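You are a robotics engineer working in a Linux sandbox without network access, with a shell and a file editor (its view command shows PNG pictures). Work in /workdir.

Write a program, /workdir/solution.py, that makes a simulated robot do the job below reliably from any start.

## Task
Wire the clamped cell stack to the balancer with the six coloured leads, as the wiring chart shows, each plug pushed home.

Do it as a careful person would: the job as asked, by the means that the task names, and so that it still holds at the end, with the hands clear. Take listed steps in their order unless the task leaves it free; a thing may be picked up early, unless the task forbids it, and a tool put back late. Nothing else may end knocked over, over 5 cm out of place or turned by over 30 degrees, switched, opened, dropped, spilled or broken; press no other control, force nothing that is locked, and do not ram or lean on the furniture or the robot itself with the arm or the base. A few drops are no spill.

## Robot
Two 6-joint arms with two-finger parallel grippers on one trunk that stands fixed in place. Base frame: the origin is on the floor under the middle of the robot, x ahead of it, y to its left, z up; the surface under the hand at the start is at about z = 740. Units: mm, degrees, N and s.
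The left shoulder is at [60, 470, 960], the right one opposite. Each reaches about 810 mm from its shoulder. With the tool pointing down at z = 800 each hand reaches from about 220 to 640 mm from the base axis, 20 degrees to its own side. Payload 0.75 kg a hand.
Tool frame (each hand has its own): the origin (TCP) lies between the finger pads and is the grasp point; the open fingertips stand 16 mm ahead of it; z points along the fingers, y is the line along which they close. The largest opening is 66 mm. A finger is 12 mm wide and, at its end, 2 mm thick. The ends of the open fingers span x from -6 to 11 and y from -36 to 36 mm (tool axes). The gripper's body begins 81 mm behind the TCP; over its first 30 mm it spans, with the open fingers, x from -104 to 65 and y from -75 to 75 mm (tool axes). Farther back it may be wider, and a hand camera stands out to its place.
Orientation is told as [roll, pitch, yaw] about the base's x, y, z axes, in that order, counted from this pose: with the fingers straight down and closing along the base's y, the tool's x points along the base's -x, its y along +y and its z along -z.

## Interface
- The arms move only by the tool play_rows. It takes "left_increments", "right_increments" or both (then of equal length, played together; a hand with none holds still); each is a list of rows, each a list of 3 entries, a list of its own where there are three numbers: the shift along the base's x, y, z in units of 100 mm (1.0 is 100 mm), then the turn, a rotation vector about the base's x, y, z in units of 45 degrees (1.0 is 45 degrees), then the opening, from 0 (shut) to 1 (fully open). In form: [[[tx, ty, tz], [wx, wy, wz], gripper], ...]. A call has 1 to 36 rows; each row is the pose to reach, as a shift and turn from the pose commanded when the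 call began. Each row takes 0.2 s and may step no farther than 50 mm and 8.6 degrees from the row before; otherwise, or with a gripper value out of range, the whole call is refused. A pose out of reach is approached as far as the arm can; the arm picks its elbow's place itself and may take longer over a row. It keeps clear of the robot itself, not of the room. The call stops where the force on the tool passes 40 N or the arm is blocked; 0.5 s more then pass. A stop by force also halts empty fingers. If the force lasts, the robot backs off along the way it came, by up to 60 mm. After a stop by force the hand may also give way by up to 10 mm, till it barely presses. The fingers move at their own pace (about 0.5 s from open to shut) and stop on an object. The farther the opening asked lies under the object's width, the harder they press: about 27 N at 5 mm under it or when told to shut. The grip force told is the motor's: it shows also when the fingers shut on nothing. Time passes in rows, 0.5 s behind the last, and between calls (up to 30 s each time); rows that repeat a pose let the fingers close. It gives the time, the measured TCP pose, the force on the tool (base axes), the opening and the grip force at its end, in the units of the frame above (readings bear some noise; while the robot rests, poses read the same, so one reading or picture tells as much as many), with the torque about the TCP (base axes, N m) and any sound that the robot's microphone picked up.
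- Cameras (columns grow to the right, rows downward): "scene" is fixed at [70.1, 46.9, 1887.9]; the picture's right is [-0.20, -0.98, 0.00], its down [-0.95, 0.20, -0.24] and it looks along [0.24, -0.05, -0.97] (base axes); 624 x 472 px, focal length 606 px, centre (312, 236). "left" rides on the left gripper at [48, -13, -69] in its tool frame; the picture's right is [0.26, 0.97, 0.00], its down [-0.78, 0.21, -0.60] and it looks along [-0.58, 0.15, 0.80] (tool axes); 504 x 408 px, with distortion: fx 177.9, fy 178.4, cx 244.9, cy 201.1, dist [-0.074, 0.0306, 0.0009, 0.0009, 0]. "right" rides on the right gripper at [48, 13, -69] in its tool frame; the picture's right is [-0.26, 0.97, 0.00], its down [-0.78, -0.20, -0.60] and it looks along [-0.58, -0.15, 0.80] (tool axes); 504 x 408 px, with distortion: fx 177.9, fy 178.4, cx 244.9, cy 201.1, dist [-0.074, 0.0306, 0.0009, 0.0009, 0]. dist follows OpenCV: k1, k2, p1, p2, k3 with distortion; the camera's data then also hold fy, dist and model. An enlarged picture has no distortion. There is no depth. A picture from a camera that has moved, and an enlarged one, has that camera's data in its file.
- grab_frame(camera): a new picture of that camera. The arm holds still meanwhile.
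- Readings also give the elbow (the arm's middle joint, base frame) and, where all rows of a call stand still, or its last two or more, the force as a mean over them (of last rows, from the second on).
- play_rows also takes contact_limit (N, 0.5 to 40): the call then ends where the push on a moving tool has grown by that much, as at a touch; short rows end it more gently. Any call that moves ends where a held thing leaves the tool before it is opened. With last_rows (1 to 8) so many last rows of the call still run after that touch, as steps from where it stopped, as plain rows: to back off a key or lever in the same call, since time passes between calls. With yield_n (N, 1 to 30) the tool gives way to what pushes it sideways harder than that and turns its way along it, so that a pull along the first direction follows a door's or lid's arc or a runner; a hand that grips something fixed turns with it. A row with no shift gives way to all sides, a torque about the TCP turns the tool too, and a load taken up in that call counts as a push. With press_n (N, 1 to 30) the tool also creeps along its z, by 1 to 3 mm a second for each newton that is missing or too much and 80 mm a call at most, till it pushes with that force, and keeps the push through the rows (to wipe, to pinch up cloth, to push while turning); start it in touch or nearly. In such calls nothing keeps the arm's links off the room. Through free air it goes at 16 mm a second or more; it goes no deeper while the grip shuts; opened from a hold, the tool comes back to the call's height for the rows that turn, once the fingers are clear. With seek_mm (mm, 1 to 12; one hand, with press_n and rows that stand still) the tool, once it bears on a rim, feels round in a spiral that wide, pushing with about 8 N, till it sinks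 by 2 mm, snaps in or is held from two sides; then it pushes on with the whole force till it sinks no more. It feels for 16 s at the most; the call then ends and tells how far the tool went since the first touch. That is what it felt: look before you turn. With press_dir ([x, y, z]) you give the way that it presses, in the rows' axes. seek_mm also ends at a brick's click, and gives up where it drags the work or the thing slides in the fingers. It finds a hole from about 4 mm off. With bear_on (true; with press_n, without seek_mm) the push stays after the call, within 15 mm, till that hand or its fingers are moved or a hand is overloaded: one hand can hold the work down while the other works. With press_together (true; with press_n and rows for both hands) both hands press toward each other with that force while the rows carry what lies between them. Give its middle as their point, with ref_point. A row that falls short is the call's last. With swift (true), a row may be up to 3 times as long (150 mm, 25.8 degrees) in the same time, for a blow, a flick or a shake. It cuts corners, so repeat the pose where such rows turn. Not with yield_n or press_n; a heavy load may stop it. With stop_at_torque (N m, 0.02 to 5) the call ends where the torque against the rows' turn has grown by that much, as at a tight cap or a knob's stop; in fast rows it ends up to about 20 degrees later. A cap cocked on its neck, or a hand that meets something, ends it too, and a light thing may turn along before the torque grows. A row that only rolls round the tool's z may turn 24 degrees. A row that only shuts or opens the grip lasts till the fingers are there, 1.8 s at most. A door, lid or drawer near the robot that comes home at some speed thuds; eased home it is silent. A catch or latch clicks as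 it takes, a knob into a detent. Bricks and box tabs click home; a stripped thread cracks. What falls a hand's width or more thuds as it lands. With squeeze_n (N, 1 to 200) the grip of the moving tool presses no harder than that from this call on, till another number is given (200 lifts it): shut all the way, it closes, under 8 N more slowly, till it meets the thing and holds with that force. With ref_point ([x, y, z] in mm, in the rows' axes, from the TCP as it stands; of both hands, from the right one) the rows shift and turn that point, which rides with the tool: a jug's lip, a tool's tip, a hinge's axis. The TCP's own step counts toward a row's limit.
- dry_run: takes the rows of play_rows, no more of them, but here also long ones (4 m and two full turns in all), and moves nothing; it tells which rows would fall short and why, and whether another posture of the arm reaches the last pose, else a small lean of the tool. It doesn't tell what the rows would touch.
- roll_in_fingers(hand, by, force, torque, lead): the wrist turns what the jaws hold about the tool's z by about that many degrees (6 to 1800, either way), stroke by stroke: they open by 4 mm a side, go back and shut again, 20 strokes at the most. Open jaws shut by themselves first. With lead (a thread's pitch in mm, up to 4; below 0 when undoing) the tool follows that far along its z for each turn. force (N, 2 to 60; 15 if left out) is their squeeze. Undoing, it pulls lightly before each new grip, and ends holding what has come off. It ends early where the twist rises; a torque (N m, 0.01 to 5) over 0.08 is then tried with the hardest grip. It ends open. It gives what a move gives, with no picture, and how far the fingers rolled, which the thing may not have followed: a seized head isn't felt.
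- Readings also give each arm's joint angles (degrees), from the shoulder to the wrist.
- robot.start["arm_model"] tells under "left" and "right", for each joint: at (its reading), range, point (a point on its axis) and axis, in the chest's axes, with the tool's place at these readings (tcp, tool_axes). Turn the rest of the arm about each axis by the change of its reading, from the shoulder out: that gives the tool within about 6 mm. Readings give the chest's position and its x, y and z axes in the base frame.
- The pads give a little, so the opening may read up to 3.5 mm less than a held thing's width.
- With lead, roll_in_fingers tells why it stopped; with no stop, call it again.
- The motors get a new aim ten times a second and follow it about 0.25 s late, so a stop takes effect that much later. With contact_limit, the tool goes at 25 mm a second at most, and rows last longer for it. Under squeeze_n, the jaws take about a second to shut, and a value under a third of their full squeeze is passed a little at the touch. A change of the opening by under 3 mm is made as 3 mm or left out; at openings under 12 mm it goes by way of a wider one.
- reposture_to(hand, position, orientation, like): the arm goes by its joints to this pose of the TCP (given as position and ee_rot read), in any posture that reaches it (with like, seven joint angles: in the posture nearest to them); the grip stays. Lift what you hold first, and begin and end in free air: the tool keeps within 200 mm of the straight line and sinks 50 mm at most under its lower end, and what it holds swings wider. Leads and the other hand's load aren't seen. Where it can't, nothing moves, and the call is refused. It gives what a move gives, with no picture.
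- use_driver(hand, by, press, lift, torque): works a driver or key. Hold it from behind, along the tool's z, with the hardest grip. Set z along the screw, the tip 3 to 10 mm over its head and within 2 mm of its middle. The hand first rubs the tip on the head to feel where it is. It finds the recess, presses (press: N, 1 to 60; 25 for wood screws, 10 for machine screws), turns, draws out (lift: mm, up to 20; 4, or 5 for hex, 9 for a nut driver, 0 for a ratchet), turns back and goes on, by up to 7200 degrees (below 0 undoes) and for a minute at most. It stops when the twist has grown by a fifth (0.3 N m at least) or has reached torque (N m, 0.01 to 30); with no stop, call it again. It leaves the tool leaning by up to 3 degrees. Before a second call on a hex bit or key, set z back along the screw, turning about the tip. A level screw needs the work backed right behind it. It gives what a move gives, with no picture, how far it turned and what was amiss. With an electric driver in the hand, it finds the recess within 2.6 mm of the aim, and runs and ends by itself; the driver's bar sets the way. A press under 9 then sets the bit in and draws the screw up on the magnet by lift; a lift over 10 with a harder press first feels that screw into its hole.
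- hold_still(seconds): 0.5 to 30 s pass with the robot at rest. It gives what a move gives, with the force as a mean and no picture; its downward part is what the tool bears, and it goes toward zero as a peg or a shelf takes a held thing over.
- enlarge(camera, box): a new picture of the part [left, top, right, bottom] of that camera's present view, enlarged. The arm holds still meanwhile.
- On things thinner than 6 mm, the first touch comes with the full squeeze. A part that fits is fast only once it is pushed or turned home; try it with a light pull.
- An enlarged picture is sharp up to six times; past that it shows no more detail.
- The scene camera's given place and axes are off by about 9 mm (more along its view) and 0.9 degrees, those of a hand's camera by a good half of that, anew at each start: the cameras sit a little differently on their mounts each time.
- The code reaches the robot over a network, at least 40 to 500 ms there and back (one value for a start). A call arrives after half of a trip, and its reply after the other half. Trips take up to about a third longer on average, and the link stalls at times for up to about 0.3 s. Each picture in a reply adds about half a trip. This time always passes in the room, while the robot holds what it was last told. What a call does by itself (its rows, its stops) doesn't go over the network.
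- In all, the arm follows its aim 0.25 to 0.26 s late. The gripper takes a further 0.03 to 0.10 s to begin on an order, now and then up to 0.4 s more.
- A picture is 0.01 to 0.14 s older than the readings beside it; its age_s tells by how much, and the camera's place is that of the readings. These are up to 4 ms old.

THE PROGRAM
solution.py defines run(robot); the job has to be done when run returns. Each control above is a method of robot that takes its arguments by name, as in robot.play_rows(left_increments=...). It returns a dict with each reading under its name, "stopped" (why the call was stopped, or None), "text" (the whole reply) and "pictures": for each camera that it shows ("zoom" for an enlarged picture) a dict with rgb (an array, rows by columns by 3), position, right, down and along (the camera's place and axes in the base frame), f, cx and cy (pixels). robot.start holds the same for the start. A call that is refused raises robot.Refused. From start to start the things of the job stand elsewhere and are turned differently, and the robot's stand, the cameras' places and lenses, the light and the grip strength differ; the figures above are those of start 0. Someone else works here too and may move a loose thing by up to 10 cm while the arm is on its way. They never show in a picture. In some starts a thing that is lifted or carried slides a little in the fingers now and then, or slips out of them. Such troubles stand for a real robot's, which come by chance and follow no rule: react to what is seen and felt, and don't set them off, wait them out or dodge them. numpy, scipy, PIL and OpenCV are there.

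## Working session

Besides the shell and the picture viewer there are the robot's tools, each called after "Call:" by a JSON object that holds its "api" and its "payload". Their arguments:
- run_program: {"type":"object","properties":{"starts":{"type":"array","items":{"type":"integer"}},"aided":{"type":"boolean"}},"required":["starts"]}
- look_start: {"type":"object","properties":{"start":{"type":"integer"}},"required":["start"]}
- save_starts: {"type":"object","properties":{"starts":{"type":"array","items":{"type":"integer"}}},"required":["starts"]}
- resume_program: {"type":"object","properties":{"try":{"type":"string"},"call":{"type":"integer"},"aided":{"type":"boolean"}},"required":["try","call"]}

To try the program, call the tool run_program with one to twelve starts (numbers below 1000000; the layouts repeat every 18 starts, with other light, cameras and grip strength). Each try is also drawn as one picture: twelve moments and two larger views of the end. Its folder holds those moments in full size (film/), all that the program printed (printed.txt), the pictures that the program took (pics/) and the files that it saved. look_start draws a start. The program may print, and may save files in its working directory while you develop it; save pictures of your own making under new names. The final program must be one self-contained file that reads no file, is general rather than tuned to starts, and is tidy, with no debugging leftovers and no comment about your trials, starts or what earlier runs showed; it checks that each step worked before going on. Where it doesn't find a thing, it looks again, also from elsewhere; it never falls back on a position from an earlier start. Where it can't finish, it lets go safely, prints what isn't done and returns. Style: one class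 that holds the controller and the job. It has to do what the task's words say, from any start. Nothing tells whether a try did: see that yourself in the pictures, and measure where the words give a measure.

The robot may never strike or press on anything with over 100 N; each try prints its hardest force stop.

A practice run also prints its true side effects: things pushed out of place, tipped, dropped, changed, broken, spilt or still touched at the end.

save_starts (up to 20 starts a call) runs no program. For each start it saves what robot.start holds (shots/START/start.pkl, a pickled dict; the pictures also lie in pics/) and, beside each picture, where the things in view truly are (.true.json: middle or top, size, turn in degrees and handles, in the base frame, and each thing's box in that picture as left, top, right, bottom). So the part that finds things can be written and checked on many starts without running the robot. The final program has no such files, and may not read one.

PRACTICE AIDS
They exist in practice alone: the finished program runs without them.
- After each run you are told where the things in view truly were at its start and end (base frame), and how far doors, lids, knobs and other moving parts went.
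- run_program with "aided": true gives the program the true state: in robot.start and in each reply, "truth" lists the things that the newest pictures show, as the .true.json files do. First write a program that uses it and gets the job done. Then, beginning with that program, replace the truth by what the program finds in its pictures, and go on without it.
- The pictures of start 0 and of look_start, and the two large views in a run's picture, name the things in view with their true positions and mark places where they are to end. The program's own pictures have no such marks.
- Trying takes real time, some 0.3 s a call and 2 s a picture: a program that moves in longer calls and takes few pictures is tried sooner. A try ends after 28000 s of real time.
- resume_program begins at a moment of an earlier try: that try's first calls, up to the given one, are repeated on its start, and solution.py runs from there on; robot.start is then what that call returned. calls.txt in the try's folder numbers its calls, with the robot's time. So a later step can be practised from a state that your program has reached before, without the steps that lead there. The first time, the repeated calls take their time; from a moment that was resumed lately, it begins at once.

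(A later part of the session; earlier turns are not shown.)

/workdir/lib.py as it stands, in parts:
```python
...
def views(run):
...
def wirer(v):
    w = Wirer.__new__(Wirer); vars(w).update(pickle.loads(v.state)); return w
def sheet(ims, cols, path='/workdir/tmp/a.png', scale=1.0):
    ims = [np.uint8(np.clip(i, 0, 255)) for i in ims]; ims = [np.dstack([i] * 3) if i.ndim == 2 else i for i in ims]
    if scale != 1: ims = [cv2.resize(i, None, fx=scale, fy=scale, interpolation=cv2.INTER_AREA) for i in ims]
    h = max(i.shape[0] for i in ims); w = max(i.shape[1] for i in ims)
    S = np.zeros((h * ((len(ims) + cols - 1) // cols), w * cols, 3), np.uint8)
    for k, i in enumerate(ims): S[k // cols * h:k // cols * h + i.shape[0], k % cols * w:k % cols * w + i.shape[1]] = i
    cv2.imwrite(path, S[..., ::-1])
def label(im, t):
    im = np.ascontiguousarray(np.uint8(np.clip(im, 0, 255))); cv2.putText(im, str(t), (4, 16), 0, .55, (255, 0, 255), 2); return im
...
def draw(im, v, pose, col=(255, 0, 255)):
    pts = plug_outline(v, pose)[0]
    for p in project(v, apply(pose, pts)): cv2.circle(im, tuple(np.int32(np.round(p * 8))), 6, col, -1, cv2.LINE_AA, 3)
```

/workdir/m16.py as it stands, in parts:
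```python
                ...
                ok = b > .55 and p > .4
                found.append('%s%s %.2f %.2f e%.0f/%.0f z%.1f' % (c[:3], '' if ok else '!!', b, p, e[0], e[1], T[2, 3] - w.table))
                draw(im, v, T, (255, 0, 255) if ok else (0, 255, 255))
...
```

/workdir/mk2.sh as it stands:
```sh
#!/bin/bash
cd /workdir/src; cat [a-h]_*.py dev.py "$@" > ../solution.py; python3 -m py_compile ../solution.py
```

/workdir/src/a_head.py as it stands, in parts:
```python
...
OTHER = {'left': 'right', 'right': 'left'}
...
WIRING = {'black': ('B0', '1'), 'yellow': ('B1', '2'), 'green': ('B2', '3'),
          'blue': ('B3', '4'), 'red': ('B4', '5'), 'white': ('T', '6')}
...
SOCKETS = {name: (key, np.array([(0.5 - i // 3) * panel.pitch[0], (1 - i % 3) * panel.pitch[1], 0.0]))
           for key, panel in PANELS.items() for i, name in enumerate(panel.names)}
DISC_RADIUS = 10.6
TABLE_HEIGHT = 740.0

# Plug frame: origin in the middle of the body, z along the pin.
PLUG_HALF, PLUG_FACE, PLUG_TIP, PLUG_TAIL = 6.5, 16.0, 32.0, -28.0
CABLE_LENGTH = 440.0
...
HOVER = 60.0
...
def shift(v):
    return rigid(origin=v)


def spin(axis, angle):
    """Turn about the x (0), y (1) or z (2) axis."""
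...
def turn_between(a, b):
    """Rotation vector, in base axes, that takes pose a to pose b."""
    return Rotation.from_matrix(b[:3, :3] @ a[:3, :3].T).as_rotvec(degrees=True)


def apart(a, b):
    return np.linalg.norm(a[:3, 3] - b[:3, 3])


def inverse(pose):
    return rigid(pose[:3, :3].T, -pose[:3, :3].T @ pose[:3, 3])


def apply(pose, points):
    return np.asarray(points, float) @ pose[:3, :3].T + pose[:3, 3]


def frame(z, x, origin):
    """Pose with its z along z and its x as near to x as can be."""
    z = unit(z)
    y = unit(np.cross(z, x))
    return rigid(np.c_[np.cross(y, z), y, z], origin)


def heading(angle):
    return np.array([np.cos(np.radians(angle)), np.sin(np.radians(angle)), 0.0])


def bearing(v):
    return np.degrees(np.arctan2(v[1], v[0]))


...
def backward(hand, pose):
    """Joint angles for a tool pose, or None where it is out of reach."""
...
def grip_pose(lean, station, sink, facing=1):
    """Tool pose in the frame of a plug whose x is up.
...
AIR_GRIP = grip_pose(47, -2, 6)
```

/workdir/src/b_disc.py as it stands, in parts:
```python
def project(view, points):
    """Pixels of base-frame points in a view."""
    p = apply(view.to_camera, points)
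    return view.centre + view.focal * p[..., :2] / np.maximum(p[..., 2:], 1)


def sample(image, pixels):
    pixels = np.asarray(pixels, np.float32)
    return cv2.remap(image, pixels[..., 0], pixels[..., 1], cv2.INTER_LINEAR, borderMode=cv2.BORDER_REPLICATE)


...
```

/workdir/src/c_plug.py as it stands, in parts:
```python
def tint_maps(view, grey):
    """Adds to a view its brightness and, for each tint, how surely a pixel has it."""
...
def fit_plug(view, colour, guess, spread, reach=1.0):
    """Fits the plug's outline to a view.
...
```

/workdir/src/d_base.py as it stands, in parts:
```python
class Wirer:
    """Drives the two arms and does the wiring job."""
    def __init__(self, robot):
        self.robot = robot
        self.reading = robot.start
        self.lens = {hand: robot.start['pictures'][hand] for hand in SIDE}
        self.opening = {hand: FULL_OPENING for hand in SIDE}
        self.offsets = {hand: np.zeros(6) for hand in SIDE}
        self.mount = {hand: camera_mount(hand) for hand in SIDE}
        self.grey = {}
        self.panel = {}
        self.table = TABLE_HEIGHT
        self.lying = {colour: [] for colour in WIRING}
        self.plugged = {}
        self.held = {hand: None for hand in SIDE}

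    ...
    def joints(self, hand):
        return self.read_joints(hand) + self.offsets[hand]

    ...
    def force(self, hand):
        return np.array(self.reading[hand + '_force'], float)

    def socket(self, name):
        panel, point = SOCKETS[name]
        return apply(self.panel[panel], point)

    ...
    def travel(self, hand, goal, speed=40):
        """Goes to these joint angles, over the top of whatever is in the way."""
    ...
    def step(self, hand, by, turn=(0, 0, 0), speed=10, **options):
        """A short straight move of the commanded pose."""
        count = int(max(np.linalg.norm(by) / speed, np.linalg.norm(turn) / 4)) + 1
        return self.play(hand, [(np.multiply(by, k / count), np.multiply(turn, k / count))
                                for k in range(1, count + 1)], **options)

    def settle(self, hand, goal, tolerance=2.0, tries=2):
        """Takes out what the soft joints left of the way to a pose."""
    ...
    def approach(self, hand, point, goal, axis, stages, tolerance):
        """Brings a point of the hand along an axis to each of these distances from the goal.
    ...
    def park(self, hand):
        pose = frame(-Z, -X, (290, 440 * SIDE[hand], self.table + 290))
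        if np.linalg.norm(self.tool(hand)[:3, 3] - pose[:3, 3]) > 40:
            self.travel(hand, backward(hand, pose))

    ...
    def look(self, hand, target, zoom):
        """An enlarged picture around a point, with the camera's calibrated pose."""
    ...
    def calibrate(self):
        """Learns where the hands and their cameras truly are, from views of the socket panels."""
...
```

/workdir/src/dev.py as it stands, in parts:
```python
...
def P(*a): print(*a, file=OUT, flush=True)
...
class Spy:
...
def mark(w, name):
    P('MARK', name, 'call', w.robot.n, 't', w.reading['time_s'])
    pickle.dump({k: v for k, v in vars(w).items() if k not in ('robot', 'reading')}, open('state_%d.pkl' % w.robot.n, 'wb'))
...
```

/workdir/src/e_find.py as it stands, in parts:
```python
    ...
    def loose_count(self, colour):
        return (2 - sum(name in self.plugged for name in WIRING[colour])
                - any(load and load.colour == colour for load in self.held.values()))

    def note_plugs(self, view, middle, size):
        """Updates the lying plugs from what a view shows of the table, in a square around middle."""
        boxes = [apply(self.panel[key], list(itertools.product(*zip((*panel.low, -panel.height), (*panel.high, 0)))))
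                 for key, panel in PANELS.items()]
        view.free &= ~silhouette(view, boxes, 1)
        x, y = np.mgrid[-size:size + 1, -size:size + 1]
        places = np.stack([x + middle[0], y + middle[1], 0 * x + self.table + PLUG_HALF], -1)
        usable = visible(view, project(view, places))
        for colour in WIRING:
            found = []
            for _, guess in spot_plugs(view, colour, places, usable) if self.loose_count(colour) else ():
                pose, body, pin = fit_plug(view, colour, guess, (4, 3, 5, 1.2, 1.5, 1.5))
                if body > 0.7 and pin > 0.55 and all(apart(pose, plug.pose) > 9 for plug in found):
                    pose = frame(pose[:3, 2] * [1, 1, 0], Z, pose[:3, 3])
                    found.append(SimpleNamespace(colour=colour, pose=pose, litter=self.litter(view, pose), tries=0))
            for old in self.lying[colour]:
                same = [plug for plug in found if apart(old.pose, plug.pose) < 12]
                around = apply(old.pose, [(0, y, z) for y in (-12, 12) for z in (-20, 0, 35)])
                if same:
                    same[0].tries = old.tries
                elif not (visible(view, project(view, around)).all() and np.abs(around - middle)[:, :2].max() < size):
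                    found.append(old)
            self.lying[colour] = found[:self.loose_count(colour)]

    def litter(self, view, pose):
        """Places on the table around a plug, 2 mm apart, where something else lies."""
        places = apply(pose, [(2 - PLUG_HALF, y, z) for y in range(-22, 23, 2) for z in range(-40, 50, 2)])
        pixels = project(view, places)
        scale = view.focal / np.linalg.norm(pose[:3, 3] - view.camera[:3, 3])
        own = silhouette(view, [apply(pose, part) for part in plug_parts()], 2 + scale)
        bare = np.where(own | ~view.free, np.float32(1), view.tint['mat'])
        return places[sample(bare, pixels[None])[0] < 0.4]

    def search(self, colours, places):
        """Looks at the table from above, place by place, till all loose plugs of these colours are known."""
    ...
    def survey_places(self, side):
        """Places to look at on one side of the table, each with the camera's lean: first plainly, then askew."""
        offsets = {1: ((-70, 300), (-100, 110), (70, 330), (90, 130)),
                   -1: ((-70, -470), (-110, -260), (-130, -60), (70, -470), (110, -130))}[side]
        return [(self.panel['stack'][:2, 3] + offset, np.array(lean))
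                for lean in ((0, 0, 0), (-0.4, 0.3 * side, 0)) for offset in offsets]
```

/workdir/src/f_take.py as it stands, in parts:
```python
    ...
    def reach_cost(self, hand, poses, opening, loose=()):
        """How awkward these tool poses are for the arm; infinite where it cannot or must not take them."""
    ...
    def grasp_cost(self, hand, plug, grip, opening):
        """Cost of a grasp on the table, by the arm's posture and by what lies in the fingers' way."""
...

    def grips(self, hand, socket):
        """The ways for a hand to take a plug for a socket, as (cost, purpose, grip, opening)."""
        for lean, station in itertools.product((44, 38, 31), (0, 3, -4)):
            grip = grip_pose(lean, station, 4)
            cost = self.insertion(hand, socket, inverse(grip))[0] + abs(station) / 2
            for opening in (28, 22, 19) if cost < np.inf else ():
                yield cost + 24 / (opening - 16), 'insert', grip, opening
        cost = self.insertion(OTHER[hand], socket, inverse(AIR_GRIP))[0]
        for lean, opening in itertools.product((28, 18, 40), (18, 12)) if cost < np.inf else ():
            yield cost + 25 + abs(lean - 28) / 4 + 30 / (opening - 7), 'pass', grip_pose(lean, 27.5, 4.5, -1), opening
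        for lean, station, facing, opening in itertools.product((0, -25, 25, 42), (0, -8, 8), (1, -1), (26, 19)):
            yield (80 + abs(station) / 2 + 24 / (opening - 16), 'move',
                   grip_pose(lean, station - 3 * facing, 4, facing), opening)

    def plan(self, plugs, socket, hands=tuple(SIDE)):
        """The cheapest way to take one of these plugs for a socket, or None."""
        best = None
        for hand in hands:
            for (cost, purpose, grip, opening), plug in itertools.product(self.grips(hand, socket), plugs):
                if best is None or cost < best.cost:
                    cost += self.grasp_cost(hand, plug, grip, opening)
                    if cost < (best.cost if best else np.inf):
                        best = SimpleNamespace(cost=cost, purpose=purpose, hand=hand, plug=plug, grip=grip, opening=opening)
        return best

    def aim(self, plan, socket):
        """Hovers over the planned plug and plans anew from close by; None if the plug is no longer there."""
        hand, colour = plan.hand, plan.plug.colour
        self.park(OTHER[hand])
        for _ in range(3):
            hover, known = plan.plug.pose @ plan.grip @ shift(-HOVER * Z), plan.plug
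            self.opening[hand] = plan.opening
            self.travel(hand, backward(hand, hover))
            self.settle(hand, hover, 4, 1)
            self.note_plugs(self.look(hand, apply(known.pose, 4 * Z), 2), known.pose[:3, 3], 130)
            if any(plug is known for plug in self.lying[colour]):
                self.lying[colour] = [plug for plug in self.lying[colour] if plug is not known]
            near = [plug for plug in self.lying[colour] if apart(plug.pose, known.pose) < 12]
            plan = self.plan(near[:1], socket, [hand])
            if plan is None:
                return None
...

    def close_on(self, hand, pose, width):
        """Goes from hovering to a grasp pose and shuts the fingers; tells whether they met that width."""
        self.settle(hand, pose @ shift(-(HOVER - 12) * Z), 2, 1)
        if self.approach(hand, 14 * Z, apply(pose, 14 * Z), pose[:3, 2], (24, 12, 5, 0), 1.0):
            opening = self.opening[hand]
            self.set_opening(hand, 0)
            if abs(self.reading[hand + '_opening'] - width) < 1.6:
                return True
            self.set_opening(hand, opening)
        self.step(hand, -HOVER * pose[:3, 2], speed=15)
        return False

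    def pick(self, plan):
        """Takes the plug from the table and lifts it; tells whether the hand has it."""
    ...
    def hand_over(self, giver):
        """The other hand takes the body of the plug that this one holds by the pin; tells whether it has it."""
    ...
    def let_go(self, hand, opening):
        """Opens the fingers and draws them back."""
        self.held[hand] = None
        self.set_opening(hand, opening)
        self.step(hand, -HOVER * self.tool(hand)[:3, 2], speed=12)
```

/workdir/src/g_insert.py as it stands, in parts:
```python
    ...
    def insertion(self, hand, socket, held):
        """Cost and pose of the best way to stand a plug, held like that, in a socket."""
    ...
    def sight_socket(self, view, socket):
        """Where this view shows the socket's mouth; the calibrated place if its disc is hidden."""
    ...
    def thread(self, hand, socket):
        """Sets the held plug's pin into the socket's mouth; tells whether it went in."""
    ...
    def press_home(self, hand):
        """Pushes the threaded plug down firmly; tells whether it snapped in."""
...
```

```bash
cd /workdir; for r in 0 1 2 3 4 5 6 25; do echo "== $r"; grep -E "MARK survey|search|STOP" runs/019_start$r/out.txt | tr '\n' ' '; echo; grep -E "^(black|white|green|blue|red|yellow)" runs/019_start$r/out.txt | python3 -c "
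import sys,re
L=[l.strip() for l in sys.stdin]
for a,b in zip(L[::2],L[1::2]):
    m=re.match(r'(\w+) \[(.*)\] (\S+) (\d+) (\S+) (.*) (\S+)$',a); n=re.match(r'(\w+) \[(.*)\] (\S+) (\d+) (\S+) (.*) (\S+)$',b)
    f=lambda s: re.sub(r\"[' ()]\",'',s).replace('insert','I').replace('pass','P').replace('move','MOVE').replace('left','l').replace('right','r')
    print(m[1][:3], [round(float(x)) for x in m[2].split()[:2]], f(m[6]), f(n[6]), end=' | ')
"; echo; done
```

```text
== 0
search True 65 search True 70 MARK survey call 71 t 99.3 
bla [-92, 141] 10,I,l,28,44 85,MOVE,l,26,25 | bla [-109, 182] 10,I,l,28,38 84,MOVE,l,26,25 | yel [-100, -372] 10,I,r,28,44 10,I,r,28,38 | yel [-92, -415] 10,I,r,28,38 10,I,r,28,38 | gre [-11, 384] 10,I,l,28,38 43,P,l,18,28 | gre [-3, 341] 10,I,l,28,38 39,P,l,18,28 | blu [-100, -263] 85,MOVE,r,26,0 85,MOVE,r,26,0 | blu [-91, -307] 85,MOVE,r,26,0 85,MOVE,r,26,0 | red [48, -393] 13,I,r,22,38 13,I,r,22,38 | red [35, -435] 19,I,r,19,38 18,I,r,19,38 | whi [-18, 200] 13,I,l,22,38 15,I,l,28,38 | whi [-31, 246] 11,I,l,28,38 13,I,l,28,38 | 
== 1
search True 67 search True 72 MARK survey call 73 t 115.5 
bla [-114, 68] 37,P,l,18,18 39,P,l,18,18 | bla [-101, 111] 38,P,l,18,18 40,P,l,18,18 | yel [-126, -398] 10,I,r,28,38 11,I,r,28,38 | yel [-138, -356] 12,I,r,28,38 12,I,r,28,31 | gre [14, 317] 12,I,l,28,31 36,P,l,18,28 | gre [-5, 357] 12,I,l,28,31 37,P,l,18,28 | blu [13, -329] 90,MOVE,r,19,0 90,MOVE,r,19,0 | blu [4, -286] None None | red [-113, -274] 40,P,r,18,18 85,MOVE,r,26,0 | red [-116, -318] 11,I,r,28,44 11,I,r,28,44 | whi [-135, 200] 11,I,l,28,38 44,P,l,18,18 | whi [-136, 244] 11,I,l,28,44 48,P,l,18,18 | 
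== 2
search True 67 search True 70 MARK survey call 71 t 102.5 
bla [-25, 131] 39,P,l,18,18 39,P,l,18,18 | bla [-12, 173] 40,P,l,18,18 40,P,l,18,18 | yel [28, -446] 12,I,r,28,31 12,I,r,28,31 | yel [32, -489] 12,I,r,28,31 12,I,r,28,31 | gre [30, 287] 48,P,l,12,18 48,P,l,12,18 | gre [37, 330] 20,I,l,22,31 40,P,l,18,40 | blu [54, -369] 17,I,r,28,31 17,I,r,28,31 | blu [39, -320] 39,P,r,18,40 85,MOVE,r,26,0 | red [-97, -379] 10,I,r,28,38 10,I,r,28,38 | red [-88, -422] 10,I,r,28,38 10,I,r,28,38 | whi [-113, 239] 11,I,l,28,38 84,MOVE,l,26,25 | whi [-95, 199] 11,I,l,28,38 37,P,l,18,18 | 
== 3
search True 67 search True 70 MARK survey call 71 t 97.2 
bla [-117, 75] 86,MOVE,l,26,25 86,MOVE,l,26,25 | bla [-111, 119] 85,MOVE,l,26,0 85,MOVE,l,26,0 | yel [-128, -533] 9,I,r,28,44 11,I,r,28,44 | yel [-120, -490] 9,I,r,28,44 11,I,r,28,44 | gre [-123, 311] 10,I,l,28,38 13,I,l,28,38 | gre [-123, 356] 10,I,l,28,38 13,I,l,28,38 | blu [-54, -354] 11,I,r,28,38 11,I,r,28,38 | blu [-53, -310] 23,I,r,19,31 23,I,r,19,31 | red [-63, -396] 11,I,r,28,44 11,I,r,28,38 | red [-68, -440] 11,I,r,28,44 11,I,r,28,38 | whi [3, 190] 11,I,l,28,38 11,I,l,28,44 | whi [-20, 228] 11,I,l,28,38 11,I,l,28,44 | 
== 4
search True 67 search True 76 MARK survey call 77 t 118.1 
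bla [-132, 82] 38,P,l,18,18 40,P,l,18,18 | bla [-124, 39] 37,P,l,18,18 39,P,l,18,18 | yel [24, -483] 18,I,r,28,31 15,I,r,28,31 | yel [47, -520] 40,P,r,18,18 43,P,r,18,18 | gre [12, 282] 12,I,l,28,31 42,P,l,18,18 | gre [-5, 322] 12,I,l,28,31 39,P,l,18,40 | blu [7, -369] 40,P,r,18,18 43,P,r,18,18 | blu [2, -324] 39,P,r,18,18 42,P,r,18,18 | red [-97, -376] 11,I,r,28,44 11,I,r,28,38 | red [-106, -419] 11,I,r,28,38 11,I,r,28,38 | whi [-98, 222] 11,I,l,28,38 14,I,l,28,44 | whi [-92, 265] 11,I,l,28,38 13,I,l,28,44 | 
== 5
search True 66 search True 69 MARK survey call 70 t 132.7 
bla [30, 135] 90,MOVE,l,26,25 90,MOVE,l,26,25 | bla [32, 181] 39,P,l,18,18 39,P,l,18,18 | yel [22, -463] 11,I,r,28,44 10,I,r,28,38 | yel [22, -507] 11,I,r,28,44 10,I,r,28,38 | gre [43, 258] 48,P,l,12,18 48,P,l,12,18 | gre [30, 302] 13,I,l,28,31 39,P,l,18,40 | blu [-13, -300] None None | blu [10, -338] 38,I,r,19,31 37,I,r,19,38 | red [-103, -399] 10,I,r,28,38 9,I,r,28,44 | red [-113, -357] 10,I,r,28,38 9,I,r,28,38 | whi [-79, 195] 10,I,l,28,38 13,I,l,28,38 | whi [-91, 237] 10,I,l,28,38 13,I,l,28,38 | 
== 6
search True 67 search True 72 MARK survey call 73 t 138.3 
bla [-138, 91] 39,P,l,18,18 40,P,l,18,18 | bla [-126, 134] 39,P,l,18,18 40,P,l,18,18 | yel [-67, -451] 11,I,r,28,44 11,I,r,28,38 | yel [-63, -495] 11,I,r,28,44 11,I,r,28,38 | gre [-132, 305] 11,I,l,28,44 43,P,l,18,18 | gre [-138, 348] 10,I,l,28,44 84,MOVE,l,26,25 | blu [-115, -251] 85,MOVE,r,26,0 85,MOVE,r,26,0 | blu [-95, -290] 85,MOVE,r,26,0 85,MOVE,r,26,0 | red [-111, -347] 11,I,r,28,38 10,I,r,28,38 | red [-102, -390] 11,I,r,28,38 10,I,r,28,38 | whi [-19, 249] 17,I,l,28,31 38,P,l,18,28 | whi [-18, 205] 36,P,l,18,28 36,P,l,18,28 | 
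== 25
search True 65 search True 74 MARK survey call 75 t 118.1 
bla [-10, 178] 14,I,l,28,31 37,P,l,18,28 | bla [-13, 134] None None | yel [56, -522] 12,I,r,28,38 11,I,r,28,38 | yel [55, -479] 12,I,r,28,38 10,I,r,28,38 | gre [2, 325] 11,I,l,28,38 39,P,l,18,28 | gre [9, 369] 11,I,l,28,38 45,P,l,18,28 | blu [-27, -311] 94,MOVE,r,19,0 94,MOVE,r,19,0 | blu [-17, -355] 10,I,r,28,38 9,I,r,28,38 | red [-119, -377] 9,I,r,28,38 8,I,r,28,38 | red [-130, -419] 9,I,r,28,38 8,I,r,28,38 | whi [14, 265] 12,I,l,28,31 35,P,l,18,28 | whi [35, 224] 35,P,l,18,28 34,P,l,18,28 | 
```

```bash
cd /workdir && python3 - <<'E'
s = open('src/f_take.py').read()
old = s[s.index('    def grips(self'):s.index('    def close_on')]
new = '''    def grips(self, hand, socket):
        """The ways for a hand to take a plug for a socket, as (cost, purpose, grip, opening)."""
        for lean, station in itertools.product((44, 38, 31), (0, 3, -4)):
            grip = grip_pose(lean, station, 4)
            cost = self.insertion(hand, socket, inverse(grip))[0] + abs(station) / 2
            for opening in (28, 22, 19):
                yield cost + 24 / (opening - 16), 'insert', grip, opening
        cost = self.insertion(OTHER[hand], socket, inverse(AIR_GRIP))[0]
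        for lean, opening in itertools.product((28, 18, 40, 8), (18, 12)):
            yield cost + 25 + abs(lean - 28) / 4 + 30 / (opening - 7), 'pass', grip_pose(lean, 27.5, 4.5, -1), opening
        for lean, station, facing, opening in itertools.product((0, -25, 25, 42), (0, -8, 8), (1, -1), (26, 19)):
            yield (80 + abs(station) / 2 + 24 / (opening - 16), 'move',
                   grip_pose(lean, station - 3 * facing, 4, facing), opening)

    def ways(self, socket):
        """All ways to take a plug for a socket, the cheapest first."""
        return sorted((SimpleNamespace(hand=hand, cost=cost, purpose=purpose, grip=grip, opening=opening)
                       for hand in SIDE for cost, purpose, grip, opening in self.grips(hand, socket) if cost < np.inf),
                      key=lambda way: way.cost)

    def plan(self, plugs, ways, limit=np.inf):
        """The cheapest of these ways for one of these plugs, or None."""
        best = None
        for way, plug in itertools.product(ways, plugs):
            if way.cost >= limit:
                break
            cost = way.cost + self.grasp_cost(way.hand, plug, way.grip, way.opening)
            if cost < limit:
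                best, limit = SimpleNamespace(**{**vars(way), 'cost': cost, 'plug': plug}), cost
        return best

    def aim(self, plan, ways):
        """Hovers over the planned plug and plans anew from close by; None if that plan no longer holds."""
        hand, colour = plan.hand, plan.plug.colour
        self.park(OTHER[hand])
        for _ in range(3):
            hover, known = plan.plug.pose @ plan.grip @ shift(-HOVER * Z), plan.plug
            self.opening[hand] = plan.opening
            self.travel(hand, backward(hand, hover))
            self.settle(hand, hover, 4, 1)
            self.note_plugs(self.look(hand, apply(known.pose, 4 * Z), 2), known.pose[:3, 3], 130)
            self.lying[colour] = [plug for plug in self.lying[colour] if plug is not known]
            near = [plug for plug in self.lying[colour] if apart(plug.pose, known.pose) < 12]
            plan = self.plan(near[:1], [way for way in ways if way.hand == hand])
            if plan is None:
                return None
            wanted = plan.plug.pose @ plan.grip @ shift(-HOVER * Z)
            if apart(hover, wanted) < 22 and np.linalg.norm(turn_between(hover, wanted)) < 15:
                return plan
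        return None

'''
s = s.replace(old, new)
s += '''    # ---- laying a plug down ----

    def resting_place(self, hand, ways):
        """A bare place where the held plug can be put down and then taken in a useful way, or None."""
        load, here = self.held[hand], self.tool(hand) @ self.held[hand].pose
        anchors = [self.socket(name) + 45 * Z for name in WIRING[load.colour] if name in self.plugged]
        outline = [(0, y, z) for y in range(-24, 25, 4) for z in range(-40, 45, 4)]
        spots = []
        for x, y, azimuth in itertools.product(range(-125, 60, 30), range(-570, 480, 30), range(0, 360, 30)):
            pose = frame(heading(azimuth), Z, np.r_[self.panel['stack'][:2, 3] + (x, y), self.table + PLUG_HALF])
            if all(np.linalg.norm(apply(pose, -50 * Z) - anchor) < CABLE_LENGTH - 110 for anchor in anchors):
                spots.append((apart(pose, here) / 15 + np.linalg.norm(turn_between(here, pose)) / 10
                              + 100 * (1 - self.bareness(apply(pose, outline)).mean()), pose))
        best, others = (np.inf, None), [plug.pose for plugs in self.lying.values() for plug in plugs]
        for cost, pose in sorted(spots, key=lambda spot: spot[0])[:500]:
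            tool = pose @ inverse(load.pose)
            cost += self.reach_cost(hand, (shift(Z) @ tool, tool @ shift(-HOVER * Z)), 26, others)
            if cost < best[0] and all(apart(pose, other) > 45 for other in others):
                plug = SimpleNamespace(pose=pose, litter=np.zeros((0, 3)), tries=0)
                plans = [self.plan([SimpleNamespace(**{**vars(plug), 'pose': pose @ spin(0, slack)})], ways,
                                   min(best[0] - cost, 75)) for slack in (-15, 15)]
                if all(plans):
                    best = cost + max(plan.cost for plan in plans), pose
        return best[1]

    def lay_down(self, hand, ways):
        """Puts the held plug down on the table; tells whether there was a place for it."""
        load, pose = self.held[hand], self.resting_place(hand, ways)
        if pose is None:
            return False
        tool = pose @ inverse(load.pose)
        self.travel(hand, backward(hand, shift(35 * Z) @ tool), 25)
        self.settle(hand, shift(20 * Z) @ tool, 2, 1)
        self.approach(hand, load.pose[:3, 3], pose[:3, 3], -Z, (7, 0), 3)
        self.let_go(hand, 26)
        self.lying[load.colour].insert(0, SimpleNamespace(colour=load.colour, pose=pose, litter=np.zeros((0, 3)), tries=0))
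        return True

'''
open('src/f_take.py', 'w').write(s)
s = open('src/e_find.py').read()
s = s.replace('''        for colour in WIRING:
            found = []''', '''        cells = np.clip((places[usable][:, :2] - MAP_CORNER).astype(int) // 2, 0, np.array(self.bare.shape) - 1)
        self.bare[tuple(cells.T)] = sample(view.tint['mat'], project(view, places - 5 * Z))[usable] > 0.5
        for colour in WIRING:
            found = []''')
s = s.replace('''    def litter(self''', '''    def bareness(self, points):
        """Which of these points of the table were last seen to be bare."""
        cells = np.clip((points[:, :2] - MAP_CORNER).astype(int) // 2, 0, np.array(self.bare.shape) - 1)
        return self.bare[tuple(cells.T)]

    def litter(self''')
open('src/e_find.py', 'w').write(s)
s = open('src/d_base.py').read()
s = s.replace('''        self.plugged = {}
''', '''        self.bare = np.zeros((400, 900), bool)
        self.plugged = {}
''')
open('src/d_base.py', 'w').write(s)
s = open('src/a_head.py').read()
s = s.replace("TABLE_HEIGHT = 740.0\n", "TABLE_HEIGHT = 740.0\nMAP_CORNER = (100, -900)\n")
open('src/a_head.py', 'w').write(s)
E
cat > src/h_job.py <<'E'
    # ---- the job ----

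    def refind(self, colour):
        """Looks for the loose plugs of a lead: where they were, where the cable may have drawn them, then all over."""
        last = [plug.pose[:3, 3] for plug in self.lying[colour]] or [self.last_place[colour]]
        self.lying[colour] = []
        anchors = [self.socket(name) for name in WIRING[colour] if name in self.plugged]
        places = [(place, np.zeros(3)) for place in last + [(last[0] + anchor) / 2 for anchor in anchors]]
        side = 1 if last[0][1] > self.panel['stack'][1, 3] else -1
        return self.search([colour], places + self.survey_places(side) + self.survey_places(-side))

    def fetch(self, colour, socket):
        """Gets a plug of the lead into a hand that can set it into the socket; gives that hand or None."""
        ways = self.ways(socket)
        for _ in range(8):
            if len(self.lying[colour]) < self.loose_count(colour):
                self.refind(colour)
            plan = self.plan(self.lying[colour], ways)
            if plan is None:
                return None
            self.last_place[colour] = plan.plug.pose[:3, 3]
            plan = self.aim(plan, ways)
            if plan is None or not self.pick(plan):
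                if plan and self.held[plan.hand]:
                    self.lay_down(plan.hand, ways)
                continue
            if plan.purpose == 'insert':
                return plan.hand
            if plan.purpose == 'pass' and self.hand_over(plan.hand):
                return OTHER[plan.hand]
            for hand in SIDE:
                if self.held[hand] and not self.lay_down(hand, ways):
                    return None
        return None

    def connect(self, colour, socket):
        """Brings a plug of the lead home in the socket; tells whether that was done."""
        for _ in range(3):
            hand = self.fetch(colour, socket)
            if hand is None:
                return False
            if self.thread(hand, socket) and self.press_home(hand):
                self.plugged[socket] = self.tool(hand) @ self.held[hand].pose
                self.let_go(hand, 24)
                return True
            if self.held[hand]:
                self.step(hand, 50 * Z)
                if not self.lay_down(hand, self.ways(socket)):
                    return False
        return False

    def wire(self, colour):
        """Plugs in both ends of a lead, the nearer socket first."""
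        middle = np.mean([plug.pose[:3, 3] for plug in self.lying[colour]], 0)
        first, second = sorted(WIRING[colour], key=lambda name: np.linalg.norm(self.panel[SOCKETS[name][0]][1, 3] - middle[1]))
        if not self.connect(colour, first):
            return False
        self.refind(colour)
        return self.connect(colour, second)

E
sed -i 's/        self.bare = np.zeros((400, 900), bool)/&\n        self.last_place = {}/' src/d_base.py
cat >> src/dev.py <<'E'
def trace(name, fmt=None):
    f = getattr(Wirer, name)
    def g(self, *a, **k):
        n0 = self.robot.n; t0 = time.process_time(); r = f(self, *a, **k)
        try: txt = fmt(self, a, r) if fmt else ''
        except Exception as e: txt = 'fmt ' + repr(e)
        P('[%d-%d] %s%s -> %s %s' % (n0, self.robot.n, name, [x for x in a if isinstance(x, str)], r if isinstance(r, (bool, str, np.bool_, type(None))) else '*', txt))
        return r
    setattr(Wirer, name, g)
def lean_of(G): return np.degrees(np.arctan2(G[2, 2], -G[0, 2]))
def showplan(w, p): return p and 'c%.0f %s %s op%d lean%.0f st%.0f at %s az%.0f lit%d' % (p.cost, p.purpose, p.hand, p.opening, lean_of(p.grip), apply(p.grip, (-2, 0, 17.5))[2], (p.plug.pose[:3, 3] - w.panel['stack'][:3, 3]).round(0), bearing(p.plug.pose[:3, 2]), len(p.plug.litter))
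def showhold(w, h):
    L = w.held[h]
    if not L: return 'empty'
    G = inverse(L.pose); return 'lean%.1f corner%s yaw%.1f roll%.1f op%.1f' % (lean_of(G), apply(G, (-2, 0, 17.5)).round(1), np.degrees(L.pose[1, 2]), np.degrees(L.pose[1, 0]), w.reading[h + '_opening'])
trace('aim', lambda w, a, r: showplan(w, r))
trace('close_on', lambda w, a, r: 'op %.1f miss %s' % (w.reading[a[0] + '_opening'], (inverse(a[1]) @ w.tool(a[0]))[:3, 3].round(1)))
trace('approach', lambda w, a, r: 'err %s' % (apply(w.tool(a[0]), a[1]) - a[2]).round(1))
trace('check_hold', lambda w, a, r: showhold(w, a[0]))
trace('sight_socket', lambda w, a, r: str((r - w.socket(a[1])).round(1)))
trace('thread', lambda w, a, r: 'az%.0f q%s tip %s' % (bearing((w.tool(a[0]) @ w.held[a[0]].pose)[:3, 0]), w.joints(a[0]).round(0), (apply(w.tool(a[0]) @ w.held[a[0]].pose, 32 * Z) - w.socket(a[1])).round(1)))
trace('press_home', lambda w, a, r: 'z %.1f F%s' % (apply(w.tool(a[0]) @ w.held[a[0]].pose, 16 * Z)[2] - w.table, w.force(a[0])))
for n in ('hand_over', 'lay_down', 'refind', 'fetch', 'connect'): trace(n)
E
cat > src/x3.py <<'E'
def run(robot):
    w = Wirer(Spy(robot))
    w.calibrate()
    for side, cs in ((1, ('black', 'white', 'green')), (-1, ('blue', 'red', 'yellow'))):
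        P('search', w.search(cs, w.survey_places(side)), w.robot.n)
    for c in ('red', 'white'):
        mark(w, c)
        if not w.wire(c): break
    for h in SIDE: w.park(h)
    mark(w, 'end')
E
./mk2.sh x3.py && echo ok
```

```text
ok
```

Call:
{"api": "run_program", "payload": {"starts": [2,4,6], "aided": true}}

```text
start 2: the program ran to its end; ended at 328 s after 253 calls; force stops 0; side effects: wi white lead b is still touched; picture: runs/020_start2/film.png
truly, at the start (base frame, mm): green lead middle [612.0, 274.0, 744.0]; green plug middle [474.0, 315.0, 747.0], turned -98.0 degrees; green plug middle [467.0, 271.0, 747.0], turned -98.0 degrees; white lead middle [463.0, 261.0, 743.0]; white plug middle [323.0, 223.0, 746.0], turned -66.0 degrees; white plug middle [341.0, 183.0, 746.0], turned -66.0 degrees; black lead middle [552.0, 93.0, 743.0]; black plug middle [423.0, 158.0, 746.0], turned -108.0 degrees; black plug middle [410.0, 116.0, 746.0], turned -108.0 degrees; blue lead middle [621.0, -353.0, 743.0]; blue plug middle [470.0, -335.0, 746.0], turned -87.0 degrees; blue plug middle [485.0, -384.0, 746.0], turned -91.0 degrees; red lead middle [478.0, -387.0, 743.0]; red plug middle [333.0, -393.0, 746.0], turned -79.0 degrees; red plug middle [342.0, -436.0, 746.0], turned -79.0 degrees; yellow lead middle [602.0, -473.0, 743.0]
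truly, at the end (base frame, mm): green lead middle [535.0, 264.0, 754.0]; green plug middle [441.0, 333.0, 746.0], turned -98.0 degrees; green plug middle [403.0, 239.0, 756.0], turned -34.0 degrees; white lead middle [398.0, 354.0, 913.0]; white plug middle [384.0, 236.0, 753.0], turned 153.0 degrees; white plug middle [298.0, 431.0, 1046.0], turned -2.0 degrees; black lead middle [552.0, 88.0, 743.0]; black plug middle [417.0, 129.0, 746.0], turned -101.0 degrees; black plug middle [410.0, 116.0, 746.0], turned -108.0 degrees; blue lead middle [584.0, -240.0, 757.0]; blue plug middle [451.0, -299.0, 746.0], turned -89.0 degrees; blue plug middle [468.0, -138.0, 791.0], turned -122.0 degrees; red lead middle [458.0, -141.0, 859.0]; red plug middle [407.0, -65.0, 876.0], turned -72.0 degrees; red plug middle [407.0, -215.0, 799.0], turned 39.0 degrees; yellow lead middle [602.0, -473.0, 743.0]

start 4: the program ran to its end; ended at 376 s after 280 calls; force stops 2, the hardest at 40 N; side effects: none; picture: runs/020_start4/film.png
truly, at the start (base frame, mm): green lead middle [624.0, 443.0, 743.0]; green plug middle [483.0, 408.0, 746.0], turned -67.0 degrees; green plug middle [500.0, 367.0, 746.0], turned -67.0 degrees; white lead middle [534.0, 311.0, 743.0]; white plug middle [395.0, 352.0, 746.0], turned -98.0 degrees; white plug middle [389.0, 309.0, 746.0], turned -98.0 degrees; black lead middle [473.0, 213.0, 743.0]; black plug middle [354.0, 168.0, 746.0], turned -81.0 degrees; black plug middle [361.0, 124.0, 746.0], turned -81.0 degrees; blue lead middle [629.0, -244.0, 743.0]; blue plug middle [484.0, -240.0, 746.0], turned -83.0 degrees; blue plug middle [490.0, -284.0, 746.0], turned -83.0 degrees; red lead middle [520.0, -344.0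, 743.0]; red plug middle [385.0, -290.0, 746.0], turned -102.0 degrees; red plug middle [376.0, -332.0, 746.0], turned -102.0 degrees; yellow lead middle [640.0, -344.0, 744.0]
truly, at the end (base frame, mm): green lead middle [624.0, 443.0, 743.0]; green plug middle [483.0, 408.0, 746.0], turned -67.0 degrees; green plug middle [500.0, 367.0, 746.0], turned -67.0 degrees; white lead middle [534.0, 311.0, 743.0]; white plug middle [395.0, 352.0, 746.0], turned -98.0 degrees; white plug middle [389.0, 309.0, 746.0], turned -98.0 degrees; black lead middle [473.0, 213.0, 743.0]; black plug middle [354.0, 168.0, 746.0], turned -81.0 degrees; black plug middle [361.0, 124.0, 746.0], turned -81.0 degrees; blue lead middle [626.0, -238.0, 743.0]; blue plug middle [484.0, -239.0, 746.0], turned -85.0 degrees; blue plug middle [483.0, -253.0, 746.0], turned -89.0 degrees; red lead middle [359.0, -89.0, 755.0]; red plug middle [355.0, -219.0, 748.0], turned -144.0 degrees; red plug middle [282.0, -119.0, 679.0], turned 55.0 degrees; yellow lead middle [638.0, -339.0, 743.0]

start 6: the program ran to its end; ended at 321 s after 163 calls; force stops 0; side effects: none; picture: runs/020_start6/film.png
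truly, at the start (base frame, mm): green lead middle [497.0, 331.0, 743.0]; green plug middle [352.0, 336.0, 746.0], turned -83.0 degrees; green plug middle [357.0, 293.0, 746.0], turned -83.0 degrees; white lead middle [612.0, 215.0, 743.0]; white plug middle [469.0, 234.0, 746.0], turned -89.0 degrees; white plug middle [470.0, 190.0, 746.0], turned -89.0 degrees; black lead middle [494.0, 100.0, 743.0]; black plug middle [360.0, 122.0, 746.0], turned -106.0 degrees; black plug middle [348.0, 80.0, 746.0], turned -106.0 degrees; blue lead middle [487.0, -322.0, 744.0]; blue plug middle [366.0, -265.0, 746.0], turned -62.0 degrees; blue plug middle [386.0, -305.0, 746.0], turned -64.0 degrees; red lead middle [514.0, -357.0, 743.0]; red plug middle [369.0, -360.0, 746.0], turned -80.0 degrees; red plug middle [377.0, -404.0, 746.0], turned -80.0 degrees; yellow lead middle [555.0, -478.0, 743.0]
truly, at the end (base frame, mm): green lead middle [497.0, 331.0, 743.0]; green plug middle [352.0, 336.0, 746.0], turned -83.0 degrees; green plug middle [357.0, 293.0, 746.0], turned -83.0 degrees; white lead middle [612.0, 215.0, 743.0]; white plug middle [469.0, 234.0, 746.0], turned -89.0 degrees; white plug middle [470.0, 190.0, 746.0], turned -89.0 degrees; black lead middle [494.0, 100.0, 743.0]; black plug middle [360.0, 122.0, 746.0], turned -106.0 degrees; black plug middle [348.0, 80.0, 746.0], turned -106.0 degrees; blue lead middle [485.0, -323.0, 743.0]; blue plug middle [363.0, -263.0, 746.0], turned -68.0 degrees; blue plug middle [385.0, -305.0, 746.0], turned -69.0 degrees; red lead middle [446.0, -146.0, 799.0]; red plug middle [359.0, -124.0, 753.0], turned 175.0 degrees; yellow lead middle [555.0, -478.0, 743.0]; yellow plug middle [411.0, -465.0, 746.0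], turned -87.0 degrees
```

```bash
cd /workdir; cut -c1-150 runs/020_start2/out.txt | head -90
```

```text
search True 67
search True 70
MARK red call 70 t 100.0
[70-73] aim[] -> * c10 insert right op28 lean38 st0 at [ -88. -421. -115.] az-168 lit16
[74-78] approach['right'] -> True err [-0.7  0.4  0.1]
[73-79] close_on['right'] -> True op 11.9 miss [0.6 0.1 0.5]
[80-81] check_hold['right'] -> True lean37.9 corner[-2.4 -0.3  0.5] yaw0.5 roll0.5 op11.9
[70-81] fetch['red', '5'] -> right 
[84-84] check_hold['right'] -> True lean35.8 corner[-1.9 -0.3  0.4] yaw0.5 roll0.9 op11.9
[84-84] sight_socket['5'] -> * [ 0.9 -1.6  0. ]
[85-92] approach['right'] -> True err [-0.6  0.1  1.7]
[81-93] thread['right', '5'] -> True az-45 q[  16.   46.   82.   44.   87. -138.] tip [ 1.8 -1.5 -6.6]
   [94] heard: snap
[93-95] press_home['right'] -> True z 43.5 F[9.5 3.1 7.3]
[70-97] connect['red', '5'] -> True 
[97-99] refind['red'] -> True 
[99-102] aim[] -> * c84 move right op26 lean25 st-3 at [-105. -369. -115.] az-144 lit13
[103-107] approach['right'] -> True err [0.2 0.1 0.2]
[102-108] close_on['right'] -> True op 12.0 miss [-0.2  0.1  0.3]
[109-110] check_hold['right'] -> True lean24.9 corner[-2.7 -0.  -3.2] yaw-0.7 roll1.1 op12.0
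[112-114] approach['right'] -> True err [0.8 0.7 0.3]
[110-116] lay_down['right'] -> True 
[116-119] aim[] -> * c10 insert right op28 lean38 st0 at [-125. -418. -115.] az-139 lit16
[120-124] approach['right'] -> True err [-0.2  0.1  0.5]
[119-125] close_on['right'] -> True op 11.8 miss [-0.1 -0.4  0.2]
[126-127] check_hold['right'] -> True lean39.0 corner[-2.1 -0.2  0.1] yaw0.0 roll0.9 op11.8
[99-127] fetch['red', 'B4'] -> right 
[130-130] check_hold['right'] -> True lean36.5 corner[-1.6 -0.3 -0.1] yaw0.0 roll1.0 op11.8
[130-130] sight_socket['B4'] -> * [ 0.6 -1.5  0. ]
[131-136] approach['right'] -> True err [0.5 0.2 2.6]
[127-137] thread['right', 'B4'] -> True az-59 q[  31.   40.   76.   54.   74. -112.] tip [ 1.6 -1.5 -5. ]
   [138] heard: snap
[137-139] press_home['right'] -> True z 120.8 F[10.2  8.5  6.3]
[99-141] connect['red', 'B4'] -> True 
MARK white call 141 t 191.3
[141-145] aim[] -> * c11 insert left op28 lean38 st0 at [-113.  238. -116.] az-156 lit12
[146-150] approach['left'] -> True err [-0.3 -0.  -0. ]
[145-151] close_on['left'] -> True op 11.8 miss [ 0.3 -0.1  0.8]
[152-153] check_hold['left'] -> True lean38.0 corner[-4.9 -0.2  1.8] yaw-0.4 roll-0.3 op11.8
[141-153] fetch['white', 'T'] -> left 
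[156-156] check_hold['left'] -> True lean36.4 corner[-5.1  0.   1.8] yaw-1.0 roll0.1 op11.8
[156-156] sight_socket['T'] -> * [0.1 0.3 0. ]
[157-160] approach['left'] -> True err [-0.4 -0.3  3.3]
[162-162] check_hold['left'] -> True lean37.1 corner[-5.1  0.1  1.7] yaw-0.8 roll0.4 op11.8
[162-162] sight_socket['T'] -> * [0.4 0.7 0. ]
[164-167] approach['left'] -> True err [ 0.3 -0.5  3.4]
[169-169] check_hold['left'] -> True lean37.7 corner[-8.   0.5  3. ] yaw-0.4 roll0.3 op11.8
[169-169] sight_socket['T'] -> * [0.5 1.  0. ]
[171-178] approach['left'] -> True err [-0.2  0.2  1.5]
[180-180] check_hold['left'] -> True lean38.5 corner[-6.5  0.3  2.4] yaw-0.6 roll0.5 op11.8
[180-180] sight_socket['T'] -> * [0.5 0.7 0. ]
[182-186] approach['left'] -> True err [ 0.2 -0.2  2.3]
[188-188] check_hold['left'] -> True lean38.7 corner[-8.5  0.6  3. ] yaw-0.5 roll0.4 op11.8
[188-188] sight_socket['T'] -> * [0.5 0.2 0. ]
[190-195] approach['left'] -> True err [-0.5 -0.1  2.7]
[153-196] thread['left', 'T'] -> False az89 q[ 38.  41.  74.  60.  45. -90.] tip [ 0.3 -0.6  0. ]
[199-207] approach['left'] -> True err [ 1.4 -1.4  2.2]
[197-209] lay_down['left'] -> True 
[209-216] aim[] -> * c20 insert left op28 lean31 st3 at [-101.  191. -116.] az152 lit10
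[217-222] approach['left'] -> True err [-0.2  0.   0. ]
[216-223] close_on['left'] -> True op 11.8 miss [ 0.  -0.3  1.1]
[224-225] check_hold['left'] -> True lean30.3 corner[-3.6 -0.3  2.9] yaw-0.8 roll-0.7 op11.8
[209-225] fetch['white', 'T'] -> left 
[228-228] check_hold['left'] -> True lean29.5 corner[-4.  -0.3  2.8] yaw-1.2 roll-0.4 op11.8
[228-228] sight_socket['T'] -> * [0.4 0.7 0. ]
[229-236] approach['left'] -> True err [ 0.1 -0.4  0.5]
[238-238] check_hold['left'] -> True lean30.2 corner[-4.  -0.1  3. ] yaw-0.6 roll-0.7 op11.8
[238-238] sight_socket['T'] -> * [0.7 1.7 0. ]
[240-249] approach['left'] -> True err [-0.4 -1.1  4.3]
[251-251] check_hold['left'] -> False lean30.2 corner[-23.9   2.5   8.3] yaw-0.6 roll-0.7 op11.8
[225-251] thread['left', 'T'] -> False az74 q[  35.   52.   58.   68.   64. -103.] tip [1.  0.1 3.9]
[252-252] lay_down['left'] -> False 
[141-252] connect['white', 'T'] -> False 
MARK end call 253 t 328.2
```

View /workdir/runs/020_start2/film.png

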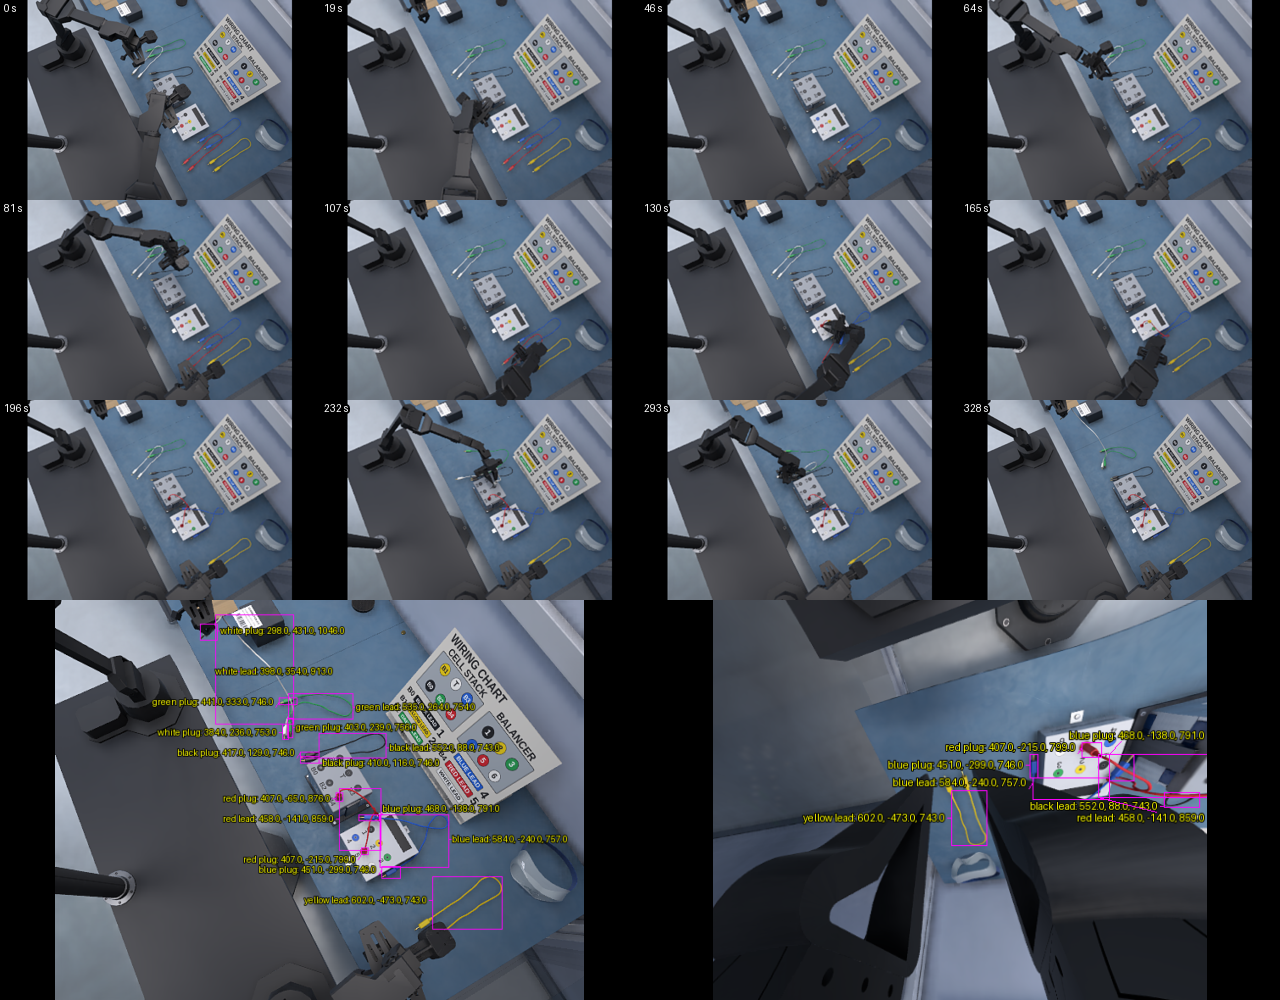

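```bash
cd /workdir && cat > show.py <<'E'
# show.py RUN n1 n2 ... : views with the held plug (next state) and sockets drawn
from lib import *
run = sys.argv[1]; V = views(run); ims = []
want = [int(a) for a in sys.argv[2:] if a.isdigit()]; opt = dict(a.split('=') for a in sys.argv[2:] if '=' in a)
for v in V:
    if v.n in want or ('tag' in opt and opt['tag'] in v.tag and int(opt.get('lo', 0)) <= v.n <= int(opt.get('hi', 9999))):
        w = wirer(v); im = v.rgb.copy(); L = w.held[v.hand]
        if opt.get('draw', '1') == '1' and w.grey:
            tint_maps(v, w.grey[v.hand])
            if L:
                pose, b, p = fit_plug(v, L.colour, v.tool @ L.pose, (1.2, 3, 2, 1.5, .5, 2)); draw(im, v, pose)
                cv2.putText(im, '%.2f %.2f' % (b, p), (4, 40), 0, .55, (255, 0, 255), 2)
            if 'thread' in v.tag:
                s = min(SOCKETS, key=lambda s: np.linalg.norm(w.socket(s) - v.target)); m = w.sight_socket(v, s)
                for a in range(0, 360, 15):
                    for r in (DISC_RADIUS, 2): cv2.circle(im, tuple(np.int32(project(v, m + r * heading(a)) * 8)), 6, (0, 255, 255), -1, cv2.LINE_AA, 3)
        ims.append(label(im, '%d %s' % (v.n, v.tag.split('<')[0])))
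sheet(ims, int(opt.get('cols', 3)), scale=float(opt.get('s', 1)))
print(len(ims))
E
python3 show.py 020_start2 84 130 156 162 188 238; cut -c1-150 runs/020_start6/out.txt | head -60
```

```text
6
search True 67
search True 72
MARK red call 72 t 132.2
[72-75] aim[] -> * c11 insert right op28 lean38 st0 at [-103. -390. -116.] az-169 lit13
[76-80] approach['right'] -> True err [ 0.6 -0.1  0.2]
[75-81] close_on['right'] -> True op 11.9 miss [-0.  -0.2  0.2]
[82-83] check_hold['right'] -> True lean37.2 corner[-4.1  0.2  0.5] yaw-0.1 roll0.2 op11.9
[72-83] fetch['red', '5'] -> right 
[86-86] check_hold['right'] -> True lean34.8 corner[-3.9  0.2  0.4] yaw0.2 roll0.1 op11.9
[86-86] sight_socket['5'] -> * [0.5 0.2 0. ]
[87-90] approach['right'] -> True err [ 0.1 -0.3  2.3]
[83-91] thread['right', '5'] -> True az-60 q[  13.   47.   80.   51.   80. -130.] tip [ 1.8 -0.7 -5.1]
   [92] heard: snap
[91-93] press_home['right'] -> True z 44.8 F[4.9 1.9 7.3]
[72-95] connect['red', '5'] -> True 
[95-97] refind['red'] -> True 
[97-100] aim[] -> * c13 insert right op28 lean31 st0 at [-113. -335. -115.] az-165 lit13
[101-105] approach['right'] -> True err [-0.1 -0.1 -0.5]
[100-106] close_on['right'] -> True op 11.9 miss [0.  0.3 0.8]
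[107-108] check_hold['right'] -> True lean30.6 corner[-4.2  0.1  0.7] yaw0.3 roll-0.1 op11.9
[97-108] fetch['red', 'B4'] -> right 
[111-111] check_hold['right'] -> True lean28.2 corner[-4.1  0.   0.5] yaw-0.1 roll-0.1 op11.9
[111-111] sight_socket['B4'] -> * [-0.4 -0.2  0. ]
[112-115] approach['right'] -> True err [-0.3 -0.3  2.3]
[108-116] thread['right', 'B4'] -> True az165 q[ 65.  43.  78. -70.  68. 114.] tip [ 0.8 -0.2 -5.6]
[116-118] press_home['right'] -> False z 126.1 F[ 3.5 -2.1  7.7]
[121-123] approach['right'] -> True err [-0.4  0.5  0.3]
[119-125] lay_down['right'] -> True 
[125-127] aim[] -> None None
[127-129] refind['red'] -> True 
[129-132] aim[] -> None None
[132-134] refind['red'] -> True 
[134-137] aim[] -> None None
[137-139] refind['red'] -> True 
[139-142] aim[] -> None None
[142-144] refind['red'] -> True 
[144-147] aim[] -> None None
[147-149] refind['red'] -> True 
[149-152] aim[] -> None None
[152-154] refind['red'] -> True 
[154-157] aim[] -> None None
[157-159] refind['red'] -> True 
[159-162] aim[] -> None None
[125-162] fetch['red', 'B4'] -> None 
[97-162] connect['red', 'B4'] -> False 
MARK end call 163 t 321.0
```

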